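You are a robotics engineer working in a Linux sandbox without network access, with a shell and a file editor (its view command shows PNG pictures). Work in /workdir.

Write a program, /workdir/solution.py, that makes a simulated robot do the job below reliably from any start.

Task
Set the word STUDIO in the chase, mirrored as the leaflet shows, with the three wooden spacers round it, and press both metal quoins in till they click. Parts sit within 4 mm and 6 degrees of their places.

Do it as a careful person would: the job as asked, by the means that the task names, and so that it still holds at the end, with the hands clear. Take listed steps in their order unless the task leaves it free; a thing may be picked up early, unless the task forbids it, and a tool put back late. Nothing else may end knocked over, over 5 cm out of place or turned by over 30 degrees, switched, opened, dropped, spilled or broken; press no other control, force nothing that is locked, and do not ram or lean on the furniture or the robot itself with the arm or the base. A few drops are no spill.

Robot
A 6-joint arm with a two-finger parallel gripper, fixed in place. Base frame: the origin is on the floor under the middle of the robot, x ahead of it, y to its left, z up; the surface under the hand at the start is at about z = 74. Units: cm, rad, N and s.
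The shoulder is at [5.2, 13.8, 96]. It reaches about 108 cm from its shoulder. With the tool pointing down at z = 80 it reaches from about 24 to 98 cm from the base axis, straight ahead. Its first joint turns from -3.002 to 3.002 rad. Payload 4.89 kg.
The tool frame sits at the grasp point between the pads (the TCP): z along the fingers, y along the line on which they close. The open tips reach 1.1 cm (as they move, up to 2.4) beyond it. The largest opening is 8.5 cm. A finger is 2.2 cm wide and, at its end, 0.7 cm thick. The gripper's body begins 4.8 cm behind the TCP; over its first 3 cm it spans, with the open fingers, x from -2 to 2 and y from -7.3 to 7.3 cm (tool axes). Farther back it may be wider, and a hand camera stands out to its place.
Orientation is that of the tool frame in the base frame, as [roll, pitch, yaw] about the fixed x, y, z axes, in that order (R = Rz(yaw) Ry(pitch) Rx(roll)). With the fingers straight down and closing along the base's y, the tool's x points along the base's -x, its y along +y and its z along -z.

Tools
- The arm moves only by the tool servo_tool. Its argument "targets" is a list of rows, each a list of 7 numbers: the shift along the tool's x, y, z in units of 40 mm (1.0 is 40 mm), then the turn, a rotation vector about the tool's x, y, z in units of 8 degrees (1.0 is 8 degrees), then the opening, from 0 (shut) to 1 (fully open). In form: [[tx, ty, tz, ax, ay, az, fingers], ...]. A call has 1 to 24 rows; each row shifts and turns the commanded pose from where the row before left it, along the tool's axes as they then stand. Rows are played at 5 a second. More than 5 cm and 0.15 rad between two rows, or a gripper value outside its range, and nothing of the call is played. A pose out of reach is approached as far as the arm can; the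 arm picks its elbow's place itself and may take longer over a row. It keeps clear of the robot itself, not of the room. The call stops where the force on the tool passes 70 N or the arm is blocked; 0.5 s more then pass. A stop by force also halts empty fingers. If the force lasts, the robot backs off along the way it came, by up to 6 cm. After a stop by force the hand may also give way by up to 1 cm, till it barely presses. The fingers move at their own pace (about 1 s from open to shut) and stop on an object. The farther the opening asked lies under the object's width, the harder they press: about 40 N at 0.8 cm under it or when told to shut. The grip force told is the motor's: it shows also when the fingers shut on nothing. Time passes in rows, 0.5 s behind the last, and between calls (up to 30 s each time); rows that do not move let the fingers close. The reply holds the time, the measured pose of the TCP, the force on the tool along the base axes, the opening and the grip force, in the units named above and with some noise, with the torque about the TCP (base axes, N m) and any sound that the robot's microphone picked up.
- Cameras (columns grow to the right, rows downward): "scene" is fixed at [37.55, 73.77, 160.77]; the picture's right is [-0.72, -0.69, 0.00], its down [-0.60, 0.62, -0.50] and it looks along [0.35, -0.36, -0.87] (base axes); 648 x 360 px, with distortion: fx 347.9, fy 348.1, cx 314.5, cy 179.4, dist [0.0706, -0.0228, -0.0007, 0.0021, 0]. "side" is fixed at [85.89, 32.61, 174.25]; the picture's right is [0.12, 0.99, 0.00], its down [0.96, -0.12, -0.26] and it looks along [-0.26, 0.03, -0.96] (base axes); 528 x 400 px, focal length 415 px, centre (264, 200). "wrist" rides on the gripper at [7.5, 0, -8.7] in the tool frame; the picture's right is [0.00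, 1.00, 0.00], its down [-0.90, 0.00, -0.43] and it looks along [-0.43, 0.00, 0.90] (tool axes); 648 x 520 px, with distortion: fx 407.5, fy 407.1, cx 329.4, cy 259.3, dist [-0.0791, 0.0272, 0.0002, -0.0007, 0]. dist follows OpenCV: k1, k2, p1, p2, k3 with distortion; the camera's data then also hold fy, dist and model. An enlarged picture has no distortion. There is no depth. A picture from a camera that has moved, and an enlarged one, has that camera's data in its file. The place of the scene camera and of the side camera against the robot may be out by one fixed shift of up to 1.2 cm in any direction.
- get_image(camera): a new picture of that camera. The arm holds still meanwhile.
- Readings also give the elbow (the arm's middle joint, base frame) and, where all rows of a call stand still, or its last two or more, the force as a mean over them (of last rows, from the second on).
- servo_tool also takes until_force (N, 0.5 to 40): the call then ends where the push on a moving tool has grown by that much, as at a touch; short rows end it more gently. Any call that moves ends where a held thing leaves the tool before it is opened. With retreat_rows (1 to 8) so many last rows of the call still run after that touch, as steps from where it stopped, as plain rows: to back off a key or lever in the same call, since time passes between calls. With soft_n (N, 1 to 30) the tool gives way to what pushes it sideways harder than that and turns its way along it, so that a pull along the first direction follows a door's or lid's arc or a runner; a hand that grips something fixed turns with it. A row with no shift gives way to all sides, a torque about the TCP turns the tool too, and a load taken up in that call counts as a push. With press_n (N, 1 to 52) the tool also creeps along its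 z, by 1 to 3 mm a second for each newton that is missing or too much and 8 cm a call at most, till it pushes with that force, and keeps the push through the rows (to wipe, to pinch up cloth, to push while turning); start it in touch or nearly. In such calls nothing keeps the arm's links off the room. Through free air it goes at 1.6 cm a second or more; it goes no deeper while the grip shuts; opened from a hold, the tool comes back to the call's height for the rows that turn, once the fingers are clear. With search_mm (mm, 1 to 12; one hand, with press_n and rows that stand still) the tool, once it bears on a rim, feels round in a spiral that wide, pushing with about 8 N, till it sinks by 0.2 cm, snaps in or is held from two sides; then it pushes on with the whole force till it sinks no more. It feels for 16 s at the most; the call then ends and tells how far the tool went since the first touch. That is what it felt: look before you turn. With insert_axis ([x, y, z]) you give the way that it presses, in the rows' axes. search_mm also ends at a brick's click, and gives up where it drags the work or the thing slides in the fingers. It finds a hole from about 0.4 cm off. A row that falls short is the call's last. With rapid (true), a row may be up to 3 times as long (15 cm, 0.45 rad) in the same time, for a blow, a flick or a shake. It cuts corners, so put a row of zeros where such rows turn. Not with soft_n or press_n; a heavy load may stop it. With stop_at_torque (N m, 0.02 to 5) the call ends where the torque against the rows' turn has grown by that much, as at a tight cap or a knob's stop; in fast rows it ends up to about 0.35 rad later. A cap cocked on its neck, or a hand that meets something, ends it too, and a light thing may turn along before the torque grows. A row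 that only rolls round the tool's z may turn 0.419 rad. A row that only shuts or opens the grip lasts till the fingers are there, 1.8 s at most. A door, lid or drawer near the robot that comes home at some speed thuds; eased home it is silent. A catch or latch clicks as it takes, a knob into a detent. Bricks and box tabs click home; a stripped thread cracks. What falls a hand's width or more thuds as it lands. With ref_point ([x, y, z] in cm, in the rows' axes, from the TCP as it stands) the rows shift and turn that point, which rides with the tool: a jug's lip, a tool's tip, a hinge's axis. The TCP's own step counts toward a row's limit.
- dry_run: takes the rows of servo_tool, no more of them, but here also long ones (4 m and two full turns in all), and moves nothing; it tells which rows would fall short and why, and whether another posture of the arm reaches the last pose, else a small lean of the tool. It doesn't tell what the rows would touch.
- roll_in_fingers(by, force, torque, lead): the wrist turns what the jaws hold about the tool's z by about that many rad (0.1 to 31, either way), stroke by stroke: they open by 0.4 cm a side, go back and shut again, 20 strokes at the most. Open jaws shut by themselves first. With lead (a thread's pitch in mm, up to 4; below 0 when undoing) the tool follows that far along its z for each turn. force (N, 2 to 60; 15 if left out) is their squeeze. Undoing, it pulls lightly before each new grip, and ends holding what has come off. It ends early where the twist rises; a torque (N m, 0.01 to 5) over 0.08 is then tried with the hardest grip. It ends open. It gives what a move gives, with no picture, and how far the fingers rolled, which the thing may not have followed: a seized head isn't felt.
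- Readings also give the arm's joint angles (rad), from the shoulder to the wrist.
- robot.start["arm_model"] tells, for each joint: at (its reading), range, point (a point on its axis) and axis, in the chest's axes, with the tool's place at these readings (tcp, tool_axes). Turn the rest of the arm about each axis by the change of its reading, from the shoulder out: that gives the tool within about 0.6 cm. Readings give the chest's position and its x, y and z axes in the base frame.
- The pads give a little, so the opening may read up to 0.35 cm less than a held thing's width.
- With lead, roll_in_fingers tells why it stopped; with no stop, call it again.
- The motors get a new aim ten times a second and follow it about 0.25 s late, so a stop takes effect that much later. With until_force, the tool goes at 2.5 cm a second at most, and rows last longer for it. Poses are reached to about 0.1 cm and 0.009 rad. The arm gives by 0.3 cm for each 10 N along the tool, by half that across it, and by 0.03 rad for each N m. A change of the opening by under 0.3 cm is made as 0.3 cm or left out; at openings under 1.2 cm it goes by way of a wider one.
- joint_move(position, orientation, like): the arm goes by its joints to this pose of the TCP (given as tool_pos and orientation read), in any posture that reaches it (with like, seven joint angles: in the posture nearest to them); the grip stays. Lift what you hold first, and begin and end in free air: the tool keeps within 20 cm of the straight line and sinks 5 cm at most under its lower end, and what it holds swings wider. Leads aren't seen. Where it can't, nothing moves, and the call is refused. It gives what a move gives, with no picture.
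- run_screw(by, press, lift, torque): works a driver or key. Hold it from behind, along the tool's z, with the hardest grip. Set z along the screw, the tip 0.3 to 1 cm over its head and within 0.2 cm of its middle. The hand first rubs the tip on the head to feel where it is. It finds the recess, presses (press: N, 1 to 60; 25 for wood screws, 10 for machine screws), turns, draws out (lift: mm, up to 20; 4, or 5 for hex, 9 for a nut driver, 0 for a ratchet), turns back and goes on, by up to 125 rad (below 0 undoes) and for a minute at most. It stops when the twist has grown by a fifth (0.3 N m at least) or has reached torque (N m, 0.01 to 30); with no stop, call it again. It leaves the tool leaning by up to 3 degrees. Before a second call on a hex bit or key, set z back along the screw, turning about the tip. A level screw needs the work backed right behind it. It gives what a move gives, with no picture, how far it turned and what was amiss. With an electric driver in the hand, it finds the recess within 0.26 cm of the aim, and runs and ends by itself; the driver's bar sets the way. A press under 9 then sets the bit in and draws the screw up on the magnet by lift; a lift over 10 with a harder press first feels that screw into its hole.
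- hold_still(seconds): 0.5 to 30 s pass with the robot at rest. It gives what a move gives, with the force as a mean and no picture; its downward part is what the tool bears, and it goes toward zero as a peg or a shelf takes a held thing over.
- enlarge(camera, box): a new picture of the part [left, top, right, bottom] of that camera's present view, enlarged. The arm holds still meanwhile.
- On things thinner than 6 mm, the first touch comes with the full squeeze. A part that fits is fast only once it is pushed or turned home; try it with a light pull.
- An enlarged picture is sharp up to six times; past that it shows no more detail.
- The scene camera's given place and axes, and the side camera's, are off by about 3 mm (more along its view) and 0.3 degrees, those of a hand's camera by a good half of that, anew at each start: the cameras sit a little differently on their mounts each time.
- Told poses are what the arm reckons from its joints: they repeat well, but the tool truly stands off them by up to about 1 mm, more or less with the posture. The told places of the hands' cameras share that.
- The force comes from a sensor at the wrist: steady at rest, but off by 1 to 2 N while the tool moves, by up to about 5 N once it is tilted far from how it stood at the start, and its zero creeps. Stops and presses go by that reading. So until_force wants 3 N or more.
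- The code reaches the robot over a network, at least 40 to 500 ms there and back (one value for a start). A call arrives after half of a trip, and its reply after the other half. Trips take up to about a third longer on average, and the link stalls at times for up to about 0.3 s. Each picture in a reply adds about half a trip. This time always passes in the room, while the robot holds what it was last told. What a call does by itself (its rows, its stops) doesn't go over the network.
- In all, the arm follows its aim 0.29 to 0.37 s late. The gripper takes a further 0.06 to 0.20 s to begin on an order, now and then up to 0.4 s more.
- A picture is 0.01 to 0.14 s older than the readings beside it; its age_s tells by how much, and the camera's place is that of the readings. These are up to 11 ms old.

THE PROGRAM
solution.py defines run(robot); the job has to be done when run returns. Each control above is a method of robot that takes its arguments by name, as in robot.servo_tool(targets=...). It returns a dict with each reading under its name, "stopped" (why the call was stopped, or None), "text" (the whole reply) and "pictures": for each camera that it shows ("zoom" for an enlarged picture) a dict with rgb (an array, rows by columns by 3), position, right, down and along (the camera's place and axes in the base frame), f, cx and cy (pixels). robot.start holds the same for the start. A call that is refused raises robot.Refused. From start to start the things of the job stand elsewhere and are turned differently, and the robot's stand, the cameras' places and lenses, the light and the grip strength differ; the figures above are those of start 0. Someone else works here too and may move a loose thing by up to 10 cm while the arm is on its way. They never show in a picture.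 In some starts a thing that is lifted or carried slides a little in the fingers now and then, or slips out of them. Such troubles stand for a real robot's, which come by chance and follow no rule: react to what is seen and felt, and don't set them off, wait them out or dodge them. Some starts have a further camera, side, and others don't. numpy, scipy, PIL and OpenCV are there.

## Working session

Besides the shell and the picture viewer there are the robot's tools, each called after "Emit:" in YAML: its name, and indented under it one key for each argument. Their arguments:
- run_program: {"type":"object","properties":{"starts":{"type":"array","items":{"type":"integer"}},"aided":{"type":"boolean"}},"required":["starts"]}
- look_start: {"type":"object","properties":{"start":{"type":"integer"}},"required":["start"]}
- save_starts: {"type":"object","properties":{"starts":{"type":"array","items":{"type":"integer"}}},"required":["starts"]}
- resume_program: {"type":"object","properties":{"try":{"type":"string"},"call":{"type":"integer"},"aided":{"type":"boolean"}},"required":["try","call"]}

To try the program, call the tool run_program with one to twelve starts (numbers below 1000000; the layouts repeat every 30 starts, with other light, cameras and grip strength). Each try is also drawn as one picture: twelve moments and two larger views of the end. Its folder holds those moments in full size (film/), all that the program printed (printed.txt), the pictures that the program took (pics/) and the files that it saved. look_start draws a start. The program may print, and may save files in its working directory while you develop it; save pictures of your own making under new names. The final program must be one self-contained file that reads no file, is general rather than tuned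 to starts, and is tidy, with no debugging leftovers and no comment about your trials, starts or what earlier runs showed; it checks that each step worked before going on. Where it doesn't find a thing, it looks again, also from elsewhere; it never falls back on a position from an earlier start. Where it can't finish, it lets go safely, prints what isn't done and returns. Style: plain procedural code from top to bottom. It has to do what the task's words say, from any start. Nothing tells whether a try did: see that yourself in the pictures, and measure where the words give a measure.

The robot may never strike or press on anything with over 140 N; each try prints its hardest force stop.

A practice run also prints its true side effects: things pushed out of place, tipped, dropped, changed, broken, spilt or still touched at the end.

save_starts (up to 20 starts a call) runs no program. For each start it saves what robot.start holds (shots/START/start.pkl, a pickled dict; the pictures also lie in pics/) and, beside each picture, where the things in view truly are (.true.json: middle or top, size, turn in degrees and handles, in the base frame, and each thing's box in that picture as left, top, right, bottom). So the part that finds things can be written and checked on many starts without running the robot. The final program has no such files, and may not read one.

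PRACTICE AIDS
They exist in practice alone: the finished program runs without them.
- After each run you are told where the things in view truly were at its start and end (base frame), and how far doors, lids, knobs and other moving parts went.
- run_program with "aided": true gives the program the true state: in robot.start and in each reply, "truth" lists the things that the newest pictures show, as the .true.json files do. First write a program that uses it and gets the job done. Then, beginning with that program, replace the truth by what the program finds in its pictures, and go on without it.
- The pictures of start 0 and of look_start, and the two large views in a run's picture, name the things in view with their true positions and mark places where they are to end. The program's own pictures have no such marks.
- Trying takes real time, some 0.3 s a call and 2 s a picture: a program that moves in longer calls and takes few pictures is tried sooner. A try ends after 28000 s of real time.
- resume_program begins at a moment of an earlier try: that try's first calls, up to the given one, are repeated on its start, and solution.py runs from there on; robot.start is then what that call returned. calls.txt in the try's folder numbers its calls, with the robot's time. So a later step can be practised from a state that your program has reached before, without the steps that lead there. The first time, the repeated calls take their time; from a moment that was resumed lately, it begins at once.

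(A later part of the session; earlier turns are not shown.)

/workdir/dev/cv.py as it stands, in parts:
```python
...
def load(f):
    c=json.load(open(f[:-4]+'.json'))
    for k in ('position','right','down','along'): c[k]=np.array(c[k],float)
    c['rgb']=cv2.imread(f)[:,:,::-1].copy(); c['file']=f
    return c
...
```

View /workdir/v/a.png

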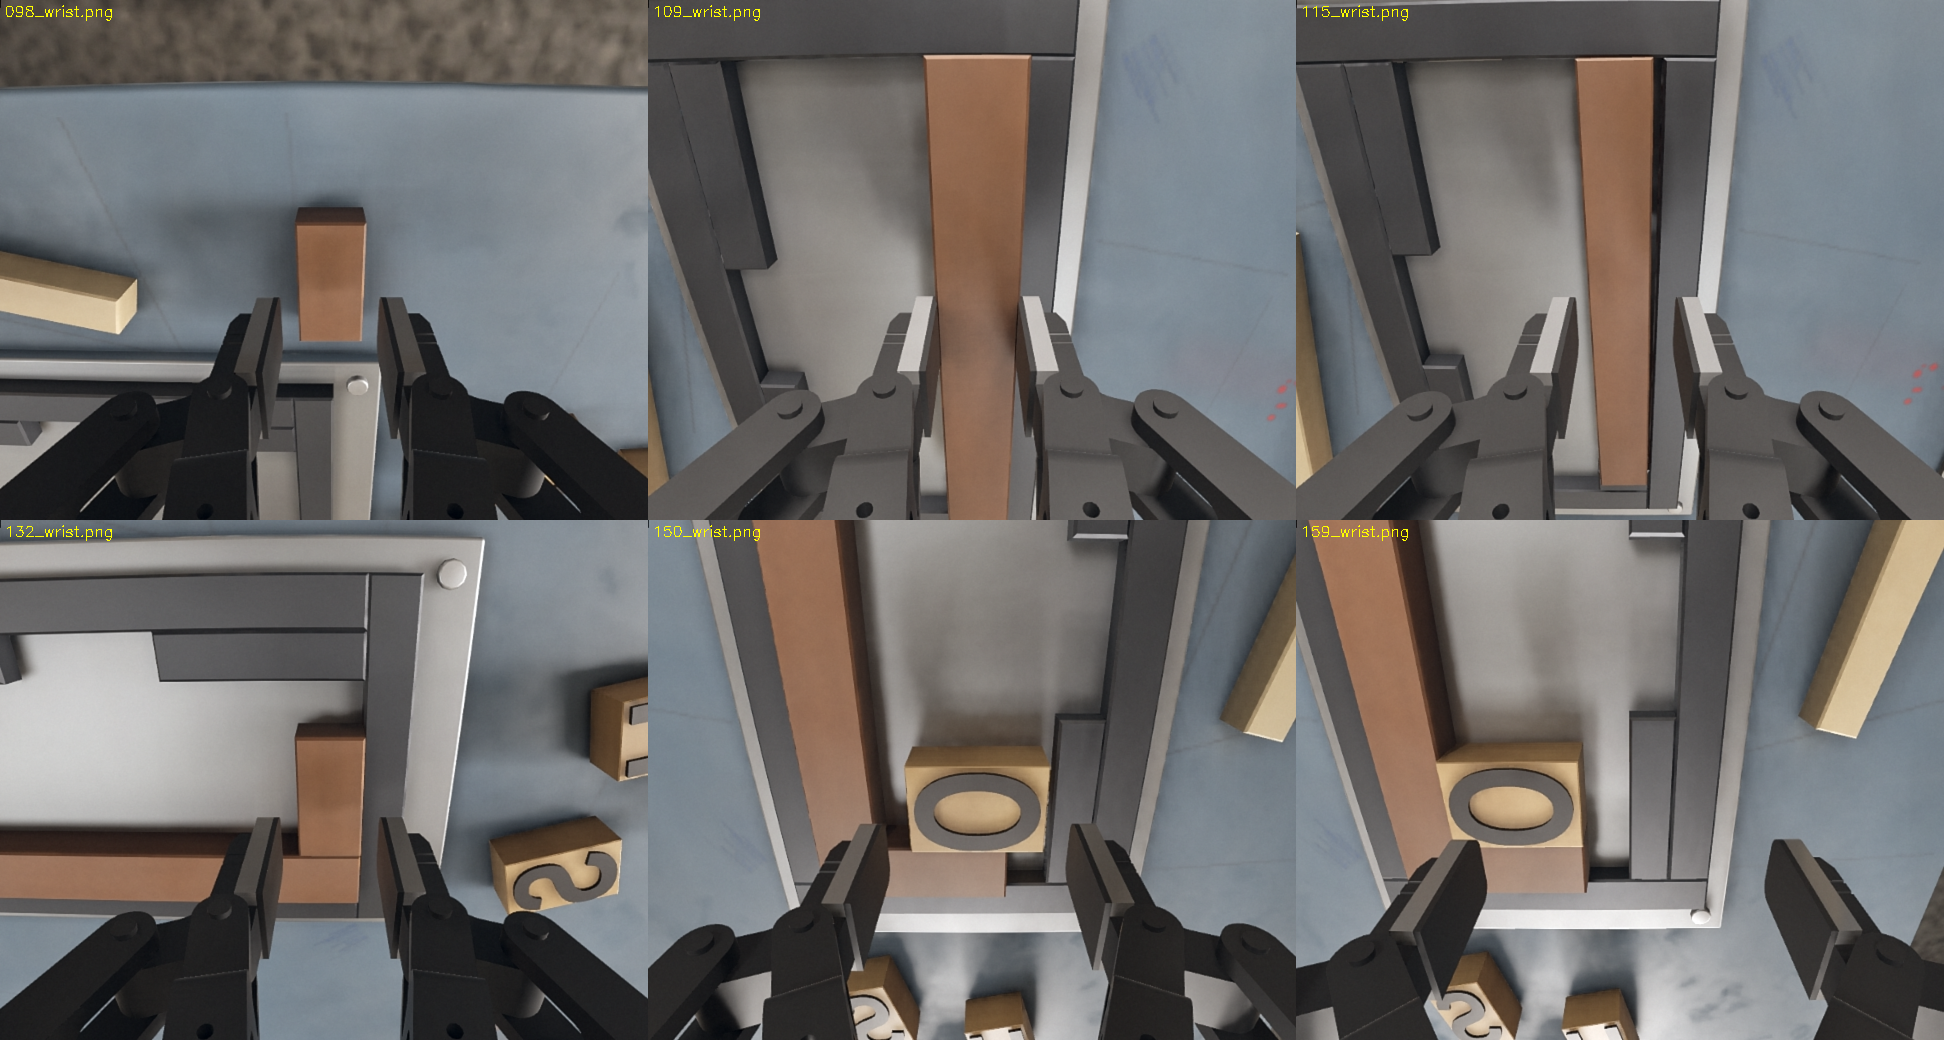

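```bash
cd /workdir && cat > dev/t8.py <<'E'
import numpy as np,cv2
for n in 'ODUSN':
    o=np.load(f'/workdir/dev/glyph_{n}.npy').astype(float)
    m=((np.log(o[...,0]/o[...,2])<0.3)&(o[...,0]<120)&(o[...,0]>o[...,2])).astype(np.uint8); m[:42]=0;m[498:]=0
    m=cv2.morphologyEx(m,cv2.MORPH_OPEN,np.ones((5,5)))
    k,l,st,_=cv2.connectedComponentsWithStats(m); m=(l==1+st[1:,4].argmax()).astype(np.uint8)
    for c in cv2.findContours(m,cv2.RETR_CCOMP,cv2.CHAIN_APPROX_NONE)[0]:
        if len(c)<100: continue
        p=cv2.approxPolyDP(c,2.5,True)[:,0]; print(n,' '.join(f'{int(x-199.5)},{int(269.5-y)}' for x,y in p))
E
python3 dev/t8.py
```

```text
O 17,224 -19,223 -57,212 -84,196 -103,178 -127,141 -142,100 -153,41 -154,-27 -150,-63 -141,-102 -122,-147 -99,-180 -67,-206 -43,-217 -2,-224 46,-218 72,-206 101,-182 128,-143 147,-90 156,-27 155,44 143,107 126,149 102,182 74,205 46,218
O 13,157 32,151 63,125 77,102 86,76 95,12 89,-62 72,-110 49,-138 12,-155 -25,-150 -43,-140 -57,-126 -71,-105 -83,-73 -92,-17 -88,59 -70,112 -44,143 -23,154
D -50,207 -74,192 -104,162 -124,128 -139,83 -146,28 -146,-31 -140,-76 -125,-124 -111,-153 -91,-181 -62,-206 -36,-219 -1,-227 143,-227 146,-222 145,219 142,223 19,223 -21,217
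D 14,154 62,153 77,149 80,-154 75,-157 8,-158 -21,-147 -40,-132 -56,-111 -76,-56 -80,27 -74,66 -65,93 -51,117 -34,135 -16,146
U -136,223 -137,-79 -133,-108 -122,-143 -97,-183 -65,-209 -52,-215 -16,-224 26,-224 56,-217 82,-204 106,-182 125,-151 138,-108 143,-66 142,222 79,222 78,-68 75,-88 65,-117 42,-144 23,-153 -8,-154 -31,-146 -52,-127 -62,-109 -71,-76 -73,222
S -19,224 -58,216 -88,196 -109,165 -120,118 -63,107 -52,134 -30,157 -7,163 14,162 37,154 54,134 58,121 57,90 44,68 15,50 -67,22 -104,-5 -119,-30 -126,-52 -129,-115 -124,-143 -115,-166 -101,-187 -85,-202 -42,-221 8,-225 44,-220 84,-200 108,-173 119,-152 130,-107 74,-93 64,-122 52,-138 36,-150 11,-158 -23,-157 -46,-149 -64,-129 -70,-109 -67,-75 -51,-53 -33,-41 49,-13 71,-1 91,15 107,41 114,63 118,114 115,138 105,168 79,201 44,219 26,223
N -149,221 -149,-224 -63,-223 60,54 91,114 106,50 148,-185 152,-185 152,219 143,222 68,220 -75,-96 -86,-111 -88,220
```

```bash
mkdir -p /workdir/src && cd /workdir/src && cat > p1_shapes.py <<'E'
"""Lock up the word STUDIO in a printer's chase, in the order that the leaflet shows.

Lengths are in cm and poses are 4x4 matrices. The chase's frame lies on its bed, in the middle of
the opening, with x to the right and y to the top of the leaflet's view from above. A part's frame
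lies in its middle, with z up and, for a letter, y towards its head. All state is in the dict `job`.
"""
import itertools

import cv2
import numpy as np
from numpy.linalg import inv, norm
from scipy.spatial.transform import Rotation

# ---------------------------------------------------------------- the things

SIZE = {
    "wide bar": (20.6, 2.5, 1.9), "block": (2.5, 5.08, 1.9), "narrow bar": (20.6, 1.7, 1.9),
    "O": (3.6, 5.08, 2.33), "I": (1.4, 5.08, 2.33), "D": (3.4, 5.08, 2.33), "U": (3.3, 5.08, 2.33),
    "T": (3.1, 5.08, 2.33), "S": (3.1, 5.08, 2.33), "L": (2.8, 5.08, 2.33), "N": (3.5, 5.08, 2.33),
    "long quoin": (5.8, 1.7, 2.1), "short quoin": (4.4, 1.7, 2.1),
}
BARS = ("wide bar", "narrow bar")
QUOINS = ("long quoin", "short quoin")
# x, y and turn of each part in the chase, in the order of work
SEAT = {
    "wide bar": (0, 3.46, 0), "block": (-9.085, -0.33, 0),
    "O": (-6.035, -0.33, 0), "I": (-3.535, -0.33, 0), "D": (-1.135, -0.33, 0),
    "U": (2.215, -0.33, 0), "T": (5.415, -0.33, 0), "S": (8.515, -0.33, 0),
    "narrow bar": (0, -3.79, 0), "long quoin": (0, -5.575, 0), "short quoin": (11.2, -0.4, 90),
}
# outlines of the raised, mirrored faces in 0.1 mm, with the ink on the left of each line
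GLYPH = {
    "O": "0,225 -45,217 -85,194 -114,163 -136,122 -150,68 -155,0 -150,-68 -136,-122 -114,-163 -85,-194 "
         "-45,-217 0,-225 45,-217 85,-194 114,-163 136,-122 150,-68 155,0 150,68 136,122 114,163 85,194 45,217;"
         "0,157 40,145 70,112 87,62 92,0 87,-62 70,-112 40,-145 0,-157 -40,-145 -70,-112 -87,-62 -92,0 "
         "-87,62 -70,112 -40,145",
    "I": "-50,226 -50,-226 50,-226 50,226",
    "D": "10,226 -36,215 -74,192 -104,162 -125,126 -140,80 -146,0 -140,-80 -125,-126 -104,-162 -74,-192 "
         "-36,-215 10,-226 146,-226 146,226;"
         "10,156 79,156 79,-156 10,-156 -20,-146 -54,-114 -75,-60 -80,0 -75,60 -54,114 -20,146",
    "U": "-140,226 -140,-70 -135,-108 -123,-147 -101,-182 -72,-207 -36,-221 0,-225 36,-221 72,-207 101,-182 "
         "123,-147 135,-108 140,-70 140,226 75,226 75,-72 64,-113 42,-143 0,-156 -42,-143 -64,-113 -75,-72 -75,226",
    "T": "-133,226 -133,156 -33,156 -33,-226 33,-226 33,156 133,156 133,226",
    "S": "-19,225 -58,216 -88,196 -109,165 -121,118 -63,107 -52,134 -30,157 4,163 37,154 56,128 57,90 44,68 "
         "15,50 -67,22 -104,-5 -124,-42 -131,-85 -126,-140 -101,-187 -42,-221 8,-225 44,-220 84,-200 114,-163 "
         "131,-107 74,-93 58,-130 36,-150 -5,-158 -46,-149 -68,-119 -67,-75 -42,-46 49,-13 91,15 112,52 119,114 "
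         "105,168 79,201 40,221",
    "L": "54,226 54,-156 -117,-156 -117,-226 117,-226 117,226",
    "N": "-150,226 -150,-226 -63,-226 91,114 150,-215 150,226 68,226 -87,-112 -87,226",
}
RELIEF = 0.2
PLATE = (-14.3, 16.0, -9.36, 7.6, -0.8, 0.0)
WALLS = ((-12.135, -10.335, -8.24, 6.51), (-10.335, 13.865, 4.71, 6.51), (12.065, 13.865, -8.24, 4.71),
         (-10.335, 12.065, -8.24, -6.44), (-10.335, -2.935, -6.44, -4.71), (2.935, 12.065, -6.44, -4.71),
         (10.335, 12.065, -4.71, -2.635), (10.335, 12.065, 1.835, 4.71))
WALL_HEIGHT = 1.0
TABLE = 74.0
OPEN = 8.5
UP = np.array([0.0, 0.0, 1.0])


class Trouble(Exception):
    """A step did not go as planned."""


# ---------------------------------------------------------------- geometry

def pose(place=(0, 0, 0), x=0.0, y=0.0, z=0.0):
    """The pose at a place, turned by degrees about the fixed x, y and z axes."""
    T = np.eye(4)
    T[:3, :3] = Rotation.from_euler("xyz", [x, y, z], degrees=True).as_matrix()
    T[:3, 3] = place
    return T


def nudge(six):
    """The pose made of a shift and a rotation vector."""
    T = np.eye(4)
    T[:3, :3] = Rotation.from_rotvec(six[3:6]).as_matrix()
    T[:3, 3] = six[:3]
    return T


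def shifted(T, by):
    moved = T.copy()
    moved[:3, 3] += by
    return moved


def apply(T, points):
    return np.asarray(points, float) @ T[:3, :3].T + T[:3, 3]


def unit(v):
    return v / norm(v, axis=-1, keepdims=True)


def apart(A, B):
    """Distance and angle in degrees between two poses."""
    cosine = (np.trace(A[:3, :3].T @ B[:3, :3]) - 1) / 2
    return norm(A[:3, 3] - B[:3, 3]), np.degrees(np.arccos(np.clip(cosine, -1, 1)))


def box(T, span):
    """A box as its pose and half sizes, from its span (x0, x1, y0, y1, z0, z1) in the frame T."""
    ends = np.reshape(span, (3, 2)).astype(float)
    return shifted(T, T[:3, :3] @ ends.mean(1)), abs(ends[:, 1] - ends[:, 0]) / 2


def part_box(name, T):
    return T, np.array(SIZE[name]) / 2


def corners(a_box):
    return apply(a_box[0], np.array(list(itertools.product((-1, 1), repeat=3))) * a_box[1])


def gaps(boxes, others):
    """The gap between each box and each other box along their best separating axis; below 0 they overlap."""
    A, a = (np.array(v)[:, None] for v in zip(*boxes))
    B, b = (np.array(v)[None] for v in zip(*others))
    U, V = np.broadcast_arrays(A[..., :3, :3].swapaxes(-1, -2), B[..., :3, :3].swapaxes(-1, -2))
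    across = np.cross(U[:, :, :, None], V[:, :, None]).reshape(*U.shape[:2], 9, 3)
    axes = unit(np.concatenate([U, V, across + 1e-7], axis=2))
    span = abs(axes @ (A - B)[..., :3, 3:]) - abs(axes @ A[..., :3, :3]) @ a[..., None]
    return (span - abs(axes @ B[..., :3, :3]) @ b[..., None]).max(axis=(2, 3))


def hidden(boxes, eye, points):
    """Which points a box hides from the eye."""
    covered = np.zeros(len(points), bool)
    for T, half in boxes:
        start = (points - T[:3, 3]) @ T[:3, :3]
        ray = (eye - points) @ T[:3, :3] + 1e-9
        one, two = (0.01 - half - start) / ray, (half - 0.01 - start) / ray
        covered |= np.minimum(one, two).max(1).clip(0) < np.maximum(one, two).min(1).clip(None, 1)
    return covered


def loft(rings):
    """The faces of a solid made of level rectangles (x0, x1, y0, y1, z), anticlockwise from outside."""
    points = np.array([[(x0, y0, z), (x1, y0, z), (x1, y1, z), (x0, y1, z)] for x0, x1, y0, y1, z in rings], float)
    sides = [[low[i - 1], low[i], high[i], high[i - 1]] for low, high in zip(points, points[1:]) for i in range(4)]
    return np.array(sides + [points[0][::-1], points[-1]])


def bevelled(x0, x1, y0, y1, z0, z1, bevel):
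    return loft([(x0, x1, y0, y1, z0), (x0, x1, y0, y1, z1 - bevel),
                 (x0 + bevel, x1 - bevel, y0 + bevel, y1 - bevel, z1)])


def normals(faces):
    return unit(np.cross(faces[:, 1] - faces[:, 0], faces[:, 2] - faces[:, 1]))


def part_faces(name):
    x, y, z = np.array(SIZE[name]) / 2
    if name in QUOINS:
        return loft([(-x + 0.23, x - 0.23, -y + 0.23, y - 0.23, -z), (-x, x, -y, y, 0.5 - z),
                     (-x, x, -y, y, z - 0.07), (-x + 0.07, x - 0.07, -y + 0.07, y - 0.07, z)])
    if name in GLYPH:
        return bevelled(-x, x, -y, y, -z, z - RELIEF, 0.05)
    return bevelled(-x, x, -y, y, -z, z, 0.07)


def ink_loops(name):
    """The dark marks on top of a part: a letter's face or a quoin's slot."""
    x, _, z = np.array(SIZE[name]) / 2
    if name in QUOINS:
        return [np.array([(-x + 0.3, 0.06, z), (-x + 0.3, -0.06, z), (x - 0.3, -0.06, z), (x - 0.3, 0.06, z)])]
    loops = [np.array([p.split(",") for p in text.split()], float) for text in GLYPH.get(name, "").split(";") if text]
    return [np.c_[loop / 100, np.full(len(loop), z)] for loop in loops]


def edge_points(a, b, left, right, crease, spacing):
    """Points along an edge: place, direction, the normals of its two faces, and whether it shows as a crease."""
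    count = int(round(norm(b - a) / spacing))
    return [np.r_[a + (b - a) * (i + 1) / (count + 1), unit(b - a), left, right, crease] for i in range(count)]


def solid_edges(faces, crease, spacing):
    rows, met = [], {}
    for face, normal in zip(faces, normals(faces)):
        for a, b in zip(face, np.roll(face, -1, 0)):
            other = met.get((*b, *a))
            met[(*a, *b)] = normal
            if other is not None and other @ normal < 0.99:
                rows += edge_points(a, b, normal, other, crease, spacing)
    return rows


def part_edges(name):
    rows = solid_edges(FACES[name], name in QUOINS, 0.2)
    for loop in ink_loops(name) if name in GLYPH else ():
        for a, b in zip(loop, np.roll(loop, -1, 0)):
            side = unit(np.cross(b - a, UP))
            rows += edge_points(a, b, UP, side, False, 0.2)
            rows += edge_points(a - RELIEF * UP, b - RELIEF * UP, -UP, side, False, 0.2)
    return np.array(rows)


def chase_edges():
    rows = [row for row in solid_edges(bevelled(*PLATE, 0.02), True, 0.4) if row[2] > -0.1]
    for wall in WALLS:
        rows += [row for row in solid_edges(bevelled(*wall, 0, WALL_HEIGHT, 0.09), True, 0.4) if row[2] > 0.8]
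    return np.array(rows)


def twins(name):
    """The turns after which a part looks and fits the same."""
    if name in ("O", "I") + QUOINS:
        return [pose(), pose(z=180)]
    return [pose()] if name in GLYPH else [pose(), pose(z=180), pose(x=180), pose(y=180)]


FACES = {name: part_faces(name) for name in SIZE}
INK = {name: ink_loops(name) for name in SIZE}
EDGES = {name: part_edges(name) for name in SIZE}
CHASE_EDGES = chase_edges()


E
cat > p2_arm.py <<'E'
# ---------------------------------------------------------------- the arm and the hand

ARM_LENGTH, ARM_OFFSET, WRIST_OFFSET, HAND_LENGTH = 81.7, 13.4, 10.0, 24.2
ROLL_LIMIT = 2.97


def tip_reach(width):
    """How far the finger tips stand beyond the TCP at an opening."""
    return np.sqrt(5.6 ** 2 - (width / 2 - 0.65) ** 2) - 3.2


def facing_down(place, heading, lean=0.0):
    """A tool pose with the camera's side towards the heading; a lean above 0 lifts that side."""
    return pose(place, x=180, z=heading) @ pose(y=lean)


def wrist_axes(job, place, along):
    """For a TCP and tool direction: the wrist's middle, the elbow's axis and the axis of the middle wrist joint."""
    wrist = place - HAND_LENGTH * along
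    out = (wrist - job["shoulder"])[:2]
    swing = np.arctan2(out[1], out[0]) - np.arcsin(min(1.0, ARM_OFFSET / norm(out)))
    side = np.array([-np.sin(swing), np.cos(swing), 0])
    return wrist, side, unit(np.cross(along, side))


def wrist_roll(job, T):
    ahead = wrist_axes(job, T[:3, 3], T[:3, 2])[2]
    return np.arctan2(ahead @ T[:3, 1], -ahead @ T[:3, 0])


def in_reach(job, T):
    wrist, side, ahead = wrist_axes(job, T[:3, 3], T[:3, 2])
    stretch = norm(wrist - WRIST_OFFSET * ahead - ARM_OFFSET * side - job["shoulder"])
    return (16 < stretch < ARM_LENGTH - 0.6 and norm((wrist - job["shoulder"])[:2]) > 27
            and abs(T[:3, 2] @ side) < 0.85 and abs(wrist_roll(job, T)) < ROLL_LIMIT)


def finger_boxes(T, width):
    """Tip, blade and linkage of one finger, then of the other."""
    end, y = tip_reach(width), width / 2
    spans = ((-1.1, 1.1, y, y + 0.65, end - 0.6, end), (-1.1, 1.1, y, y + 1.2, end - 3.8, end - 0.6),
             (-2, 2, y, max(y + 3.1, 6.4), -8, end - 3.8))
    return [box(T, np.multiply(span, (1, 1, side, side, 1, 1))) for side in (1, -1) for span in spans]


def body_boxes(job, T):
    """The gripper's body, what is mounted on it, and the wrist."""
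    wrist, side, ahead = wrist_axes(job, T[:3, 3], T[:3, 2])
    frame = np.eye(4)
    frame[:3] = np.c_[ahead, side, np.cross(ahead, side), wrist]
    return [box(T, (-2, 2, -4.3, 4.3, -8, -4.8)), box(T, (-4, 4, -4, 4, -30, -8)),
            box(T, (-5.6, -3, -1.6, 1.6, -11.5, -6.8)), box(T, (3, 10, -1.5, 1.5, -12.5, -8)),
            box(frame, (-15, 0, -5, 6, -5, 5)), box(frame, (-15, -5, -20, 0, -5, 5))]


def read(job, reply):
    """Keep the readings of a reply."""
    job["tool"] = pose(reply["tool_pos"], *np.degrees(reply["orientation"]))
    job["width"] = reply["grip_width"]
    job["force"] = np.array(reply.get("mean force", reply["wrist_force"]))
    job["heard"] += reply["text"].count("click")


def way(job, start, goal, step):
    """Poses from start to goal along a straight line, rolling the wrist the way that its joint allows."""
    roll, last_roll = wrist_roll(job, start), wrist_roll(job, goal)
    count = max(1, int(np.ceil(max(apart(start, goal)[0] / step, abs(last_roll - roll) / 0.13))))
    while True:
        poses = [start]
        for share in np.arange(1, count) / count:
            T = (1 - share) * start + share * goal
            along = unit(T[:3, 2])
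            ahead = wrist_axes(job, T[:3, 3], along)[2]
            T[:3, :3] = np.c_[-ahead, np.cross(ahead, along), along]
            poses.append(T @ pose(z=np.degrees(roll + share * (last_roll - roll))))
        poses.append(goal)
        if max(apart(a, b)[1] for a, b in zip(poses, poses[1:])) < 8 or count > 90:
            return poses[1:]
        count += 1 + count // 6


def play(job, poses, **options):
    """Send the tool through the poses. Returns why it stopped early, or None."""
    for first in range(0, len(poses), 24):
        chain = [job["aim"]] + poses[first:first + 24]
        rows = []
        for a, b in zip(chain, chain[1:]):
            step = inv(a) @ b
            turn = Rotation.from_matrix(step[:3, :3]).as_rotvec(degrees=True)
            rows.append([*(step[:3, 3] / 4).tolist(), *(turn / 8).tolist(), float(job["opening"] / OPEN)])
        reply = job["robot"].servo_tool(targets=rows, **options)
        read(job, reply)
        off, turned = apart(job["tool"], chain[-1])
        led = reply["stopped"] or "soft_n" in options or "press_n" in options
        astray = (off > 0.2 or turned > 1.0) and norm(job["force"]) < 5
        job["aim"] = job["tool"] if led or astray else chain[-1]
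        if reply["stopped"]:
            return reply["stopped"]
    return None


def move(job, goal, step=3.0, **options):
    """Go to a pose in a straight line. Returns why the tool stopped early, or None."""
    return play(job, way(job, job["aim"], goal, step), **options)


def feel(job, by, force=4.0, step=0.12):
    """Shift the tool slowly. Returns whether it met something."""
    return bool(move(job, shifted(job["aim"], by), step, until_force=force))


def settle(job, goal):
    """Go to a pose near by and take out what the joints leave over."""
    move(job, goal, 1.0)
    for _ in range(3):
        off, turned = apart(job["tool"], goal)
        if off < 0.06 and turned < 0.35:
            break
        error = inv(job["tool"]) @ goal
        move(job, job["aim"] @ nudge(0.7 * np.r_[error[:3, 3], Rotation.from_matrix(error[:3, :3]).as_rotvec()]))


def set_fingers(job, width):
    job["opening"] = float(np.clip(width, 0, OPEN))
    play(job, [job["aim"]] * 2)


E
cat > p3_cam.py <<'E'
# ---------------------------------------------------------------- pictures

def as_view(picture):
    eye = np.eye(4)
    eye[:3] = np.c_[picture["right"], picture["down"], picture["along"], picture["position"]]
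    return {"rgb": np.asarray(picture["rgb"]), "told": eye, "eye": eye, "blind": [],
            "focal": np.array([picture["f"], picture.get("fy", picture["f"])]),
            "centre": np.array([picture["cx"], picture["cy"]]) - 0.5, "dist": picture.get("dist", np.zeros(5))}


def snap(job):
    """A picture from the wrist camera, with its corrected pose and the fingers that stand in it."""
    view = as_view(job["robot"].get_image(camera="wrist")["pictures"]["wrist"])
    view["eye"] = view["told"] @ job["mount"]
    view["blind"] = finger_boxes(job["tool"], job["width"])
    return view


def project(view, points, eye=None):
    eye = view["eye"] if eye is None else eye
    local = (points - eye[:3, 3]) @ eye[:3, :3]
    depth = np.maximum(local[..., 2], 0.1)
    x, y = local[..., 0] / depth, local[..., 1] / depth
    k1, k2, p1, p2, k3 = view["dist"]
    r2 = np.minimum(x * x + y * y, 1.5)
    scale = 1 + r2 * (k1 + r2 * (k2 + r2 * k3)) + 2 * (p1 * y + p2 * x).clip(-0.02, 0.02)
    return np.stack([x * scale + p2 * r2, y * scale + p1 * r2], -1) * view["focal"] + view["centre"]


def in_frame(view, pixels, margin):
    height, width = view["rgb"].shape[:2]
    return ((pixels > margin) & (pixels < (width - margin, height - margin - 18))).all(-1)


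def sample(image, pixels):
    pixels = np.clip(pixels, -9, 9999).astype(np.float32)
    return cv2.remap(image, pixels[..., 0], pixels[..., 1], cv2.INTER_LINEAR, borderMode=cv2.BORDER_REPLICATE)


def level_grid(middle, reach, cell):
    """Points on a level square round a point; rows run along x and columns along y."""
    steps = np.arange(-int(reach / cell), int(reach / cell) + 1) * cell
    return np.stack(np.meshgrid(steps, steps, [0.0], indexing="ij"), -1)[:, :, 0] + middle


def find_edges(view, pixels, across, radius):
    """For each pixel, the offset along `across` to the likeliest edge within the radius, and its strength."""
    if "tones" not in view:
        red, green, blue = np.log(view["rgb"].astype(np.float32) + 25).transpose(2, 0, 1)
        tones = np.dstack([(red + green + blue) / 3, 1.5 * (red - green), 1.5 * (green - blue)])
        view["tones"] = cv2.GaussianBlur(tones, (0, 0), 0.7)
    steps = np.arange(-radius - 1.5, radius + 1.6, 0.5)
    line = pixels[:, None] + steps[:, None] * across[:, None]
    along = across[:, None, ::-1] * (1, -1)
    profile = np.mean([sample(view["tones"], line + k * along) for k in (-2, -1, 0, 1, 2)], axis=0)
    slope = norm(profile[:, 4:] - profile[:, :-4], axis=2)
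    before, here, after, steps = slope[:, :-2], slope[:, 1:-1], slope[:, 2:], steps[3:-3]
    merit = (here >= before) * (here > after) * here * np.exp(-(steps / radius) ** 2)
    best = np.arange(len(pixels)), merit.argmax(1)
    bend = np.minimum(before[best] - 2 * here[best] + after[best], -1e-6)
    fraction = np.clip(0.25 * (before[best] - after[best]) / bend, -0.25, 0.25)
    return steps[best[1]] + fraction, here[best] * (merit[best] > 0)


def visible_edges(view, edges, T, screens, eye):
    """The edge points of a thing at T that the view shows: their own places, their pixels and their normals."""
    to_eye = apply(inv(T), eye[:3, 3]) - edges[:, :3]
    left, right = (to_eye * edges[:, 6:9]).sum(1) > 0, (to_eye * edges[:, 9:12]).sum(1) > 0
    edges = edges[(left != right) | (left & (edges[:, 12] > 0))]
    points = apply(T, edges[:, :3])
    pixels = project(view, points, eye)
    along = unit(project(view, apply(T, edges[:, :3] + 0.01 * edges[:, 3:6]), eye) - pixels + 1e-9)
    fingers = [(frame, half + 0.08) for frame, half in view["blind"]]
    seen = in_frame(view, pixels, 6) & ~hidden(fingers + list(screens), eye[:3, 3], points)
    return edges[seen, :3], pixels[seen], along[seen, ::-1] * (1, -1)


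def fit_edges(views, edges, T, freedom, radii, axes=None, screens=(), mount_freedom=None):
    """Move a thing from T till its edges lie on those in the views.

    freedom tells how far it may shift along and turn about the given axes (the base's if none).
    With mount_freedom the camera's place on the hand is fitted as well.
    Returns the pose, the share of its edges that the pictures bear out, and the camera's correction.
    """
    pivot = pose(T[:3, 3])
    if axes is not None:
        pivot[:3, :3] = axes[:3, :3]
    local = inv(pivot) @ T
    spread = np.r_[freedom, np.zeros(6) if mount_freedom is None else mount_freedom]
    basis = np.diag(spread)[spread > 0]
    x = np.zeros(len(basis))

    def unpack(values):
        twelve = values @ basis
        return pivot @ nudge(twelve[:6]) @ local, nudge(twelve[6:])

    def misfit(values, matches):
        thing, mount = unpack(values)
        return np.concatenate([((project(view, apply(thing, points), view["eye"] @ mount) - found) * across).sum(1)
                               for view, points, found, across, _ in matches])

    support = 0.0
    for radius in radii:
        thing, mount = unpack(x)
        matches = []
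        for view in views:
            points, pixels, across = visible_edges(view, edges, thing, screens, view["eye"] @ mount)
            if len(points):
                offset, strength = find_edges(view, pixels, across, radius)
                matches.append((view, points, pixels + offset[:, None] * across, across, strength))
        if sum(len(match[1]) for match in matches) < 12:
            return T, 0.0, np.eye(4)
        clarity = np.clip((np.concatenate([match[4] for match in matches]) - 0.025) / 0.08, 0, 1)
        error = misfit(x, matches)
        slopes = np.stack([(misfit(x + 1e-3 * e, matches) - error) / 1e-3 for e in np.eye(len(x))], 1)
        step = np.zeros(len(x))
        for _ in range(6):
            weight = 0.3 * clarity / (1 + ((error + slopes @ step) / (0.3 * radius)) ** 2)
            step = np.linalg.solve(slopes.T @ (slopes * weight[:, None]) + np.eye(len(x)),
                                   -slopes.T @ (weight * error) - x)
        x = x + step
        support = float(np.mean(clarity * np.exp(-((error + slopes @ step) / 1.2) ** 2)))
    thing, mount = unpack(x)
    return thing, support, mount


E
cat > p4_chase.py <<'E'
# ---------------------------------------------------------------- finding the chase

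def spot_chase(job, view):
    """The chase's rough pose from its dark frame on the bright plate, and how well that pattern shows."""
    cell, eye = 0.35, view["eye"]
    height = job["table"] + 1.5
    grid = level_grid(eye[:3, 3] + eye[:3, 2] * (height - eye[2, 3]) / eye[2, 2], 60, cell)
    pixels = project(view, grid)
    grey = np.log(sample(view["rgb"], pixels).mean(2, dtype=np.float32) + 10)
    contrast = np.clip(grey - cv2.blur(grey, (21, 21)), -0.25, 0.25) * sample(clear_pixels(view), pixels)
    patch = level_grid(np.zeros(3), 19, cell)
    best = (-1.0, None)
    for turn in range(0, 360, 3):
        x, y, _ = np.moveaxis(apply(pose(z=-turn), patch), -1, 0)
        plate, *walls = [(x > r[0]) & (x < r[1]) & (y > r[2]) & (y < r[3]) for r in (PLATE,) + WALLS]
        dark = np.any(walls, axis=0)
        pattern = (plate & ~dark) / (plate & ~dark).sum() - dark / dark.sum()
        match = cv2.filter2D(contrast, -1, pattern.astype(np.float32), borderType=cv2.BORDER_CONSTANT)
        if match.max() > best[0]:
            place = grid[np.unravel_index(match.argmax(), match.shape)]
            best = (match.max(), pose((place[0], place[1], job["table"] - PLATE[4]), z=turn))
    return best[1], best[0]


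def outline_mask(view, boxes, grow):
    """The pixels that the boxes cover, grown by a margin."""
    mask = np.zeros(view["rgb"].shape[:2], np.uint8)
    for a_box in boxes:
        ends = corners(a_box)
        points = np.vstack([ends, (ends[:, None] + ends).reshape(-1, 3) / 2])
        points = points[(points - view["eye"][:3, 3]) @ view["eye"][:3, 2] > 1]
        if len(points) > 2:
            cv2.fillConvexPoly(mask, cv2.convexHull(project(view, points).round().astype(np.int32)), 1)
    return cv2.dilate(mask, np.ones((2 * grow + 1,) * 2, np.uint8)) > 0


def clear_pixels(view):
    """1 where the picture shows the room, 0 on the fingers and along the border."""
    clear = np.zeros(view["rgb"].shape[:2], np.float32)
    clear[2:-20, 2:-2] = 1
    return clear * ~outline_mask(view, view["blind"], 3)


def camera_pose(job, point, distance, heading, slant):
    """The tool pose from which the camera sees a point clear of the fingers, slant degrees off the vertical."""
    T = facing_down(point, heading, 14 - slant)
    return T @ pose(-job["camera"][:3, 3] - distance * pose(y=-14)[:3, 2])


def look_from_above(job, point, distance=44.0):
    """A picture of a place on the table, taken from above the height of everything on it."""
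    out = point[:2] - job["shoulder"][:2]
    heading = np.degrees(np.arctan2(out[1], out[0])) + 180
    for slant in (14, 5, 22, -5, 30, -15, 38, 46):
        T = camera_pose(job, point, distance / np.cos(np.radians(slant)), heading, slant)
        if in_reach(job, T):
            travel(job, T, OPEN)
            return snap(job)
    return None


def find_chase(job):
    """Find the chase in the scene picture and confirm it from the wrist, else search the table for it."""
    guess = spot_chase(job, as_view(job["robot"].start["pictures"]["scene"]))[0][:3, 3]
    sweep = [apply(pose(job["shoulder"] * (1, 1, 0), z=turn), (out, 0, job["table"]))
             for out in (60, 80, 42) for turn in (20, 0, 40, -20, 60, -40)]
    for point in [guess] + sweep:
        for _ in range(2):
            view = look_from_above(job, point)
            if view is None:
                break
            rough, match = spot_chase(job, view)
            if match < 0.12:
                break
            T, support, _ = fit_edges([view], CHASE_EDGES, rough, (1, 1, 0.3, 0, 0, 0.05), (6, 4, 3, 2))
            if support > 0.4 and norm(T[:2, 3] - point[:2]) < 8:
                job["chase"] = T
                return view
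            point = rough[:3, 3]
    raise Trouble("the chase was not found")


def measure_chase(job):
    """Touch the bed for its height, then fit the chase and the camera's mounting to views from three sides."""
    chase = job["chase"]
    travel(job, chase @ facing_down((0, 0, tip_reach(0) + 4), -90), 0)
    move(job, shifted(job["aim"], -3 * UP))
    if feel(job, -2 * UP) and abs(job["tool"][2, 3] - tip_reach(0) - chase[2, 3]) < 0.8:
        chase[2, 3] = job["tool"][2, 3] - tip_reach(0)
        job["table"] = chase[2, 3] + PLATE[4]
    views = []
    for x, heading, distance, slant in ((-3, 180, 21, 16), (0, -90, 27, 25), (0, -90, 19, 10), (4, 0, 21, 16)):
        T = chase @ camera_pose(job, (x, -1, 0), distance, heading, slant)
        if in_reach(job, T):
            travel(job, T, OPEN)
            views.append(snap(job))
    chase, support, mount = fit_edges(views, CHASE_EDGES, chase, (1, 1, 0, 0, 0, 0.03), (10, 8, 6, 4, 3, 2, 1.5),
                                      mount_freedom=(0.1, 0.1, 0.15, 0.002, 0.002, 0.002))
    if support < 0.3:
        raise Trouble("the chase could not be measured")
    job["chase"], job["mount"] = chase, job["mount"] @ mount


E
cd .. && cat > dev/x_collect.py <<'E'
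import pickle
def travel(job,T,opening):
    job['opening']=opening
    z=max(T[2,3],job['aim'][2,3],82)
    a=job['aim'].copy(); a[2,3]=z; b=T.copy(); b[2,3]=z
    P=[]; cur=job['aim']
    for g in (a,b,T):
        if in_reach(job,g) or g is T: P+=way(job,cur,g,4.0); cur=g
    st=play(job,P)
    if st or apart(job['tool'],T)[0]>.3: print('travel off',st,apart(job['tool'],T))
LOG=[]; TR={}; TAG=['chase']
_snap=snap
def snap(job):
    r=job['robot'].get_image(camera='wrist')
    view=as_view(r['pictures']['wrist']); view['eye']=view['told']@job['mount']; view['blind']=finger_boxes(job['tool'],job['width'])
    TR.update({t['name']:t for t in r['truth']})
    LOG.append(dict(view,tag=TAG[0],truth=dict(TR),tool=job['tool']))
    return view
def run(robot):
    st=robot.start
    job=dict(robot=robot,heard=0,opening=OPEN,table=TABLE,mount=np.eye(4),shoulder=np.array(st['chest position'])+st['arm_model']['point'][0])
    read(job,st); job['aim']=job['tool']; job['camera']=inv(job['tool'])@as_view(st['pictures']['wrist'])['eye']
    TR.update({t['name']:t for t in st['truth']})
    try:
        find_chase(job); print(job['chase'][:3,3])
        TAG[0]='survey'
        for u,v in ((-27,-6),(-27,20),(0,24),(27,20),(27,-6)):
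            if look_from_above(job,apply(job['chase'],(u,v,0))) is None: print('no view',u,v)
        TAG[0]='calib'
        measure_chase(job); print(job['chase'][:3,3].round(2),np.degrees(np.arctan2(job['chase'][1,0],job['chase'][0,0])).round(2),job['mount'][:3,3].round(2))
        for n,t in sorted(TR.items(),key=lambda k:k[1]['centre'][1]):
            if n=='leaflet' or n[7:9] in('l ','n '): continue
            t=TR[n]; c=np.array(t['centre']); TAG[0]=n; k=0
            if c[0]>job['chase'][0,3]+19: continue
            base=t['yaw']+(90 if 'long' in n else 0)
            for h in ((0,180,90) if 'quoin' in n else (0,180)):
                T=facing_down(c+(0,0,8.5),base+h)
                if in_reach(job,T) and (k==0 or 'quoin' in n): travel(job,T,OPEN); snap(job); k+=1
    finally:
        job.pop('robot'); pickle.dump((job,LOG),open('log.pkl','wb'))
E
cat src/p1*.py src/p2*.py src/p3*.py src/p4*.py dev/x_collect.py > solution.py; python3 -c "import solution"; df -h . | tail -1
```

```text
/dev/vda        252G  1.6G   80G   2% /
```

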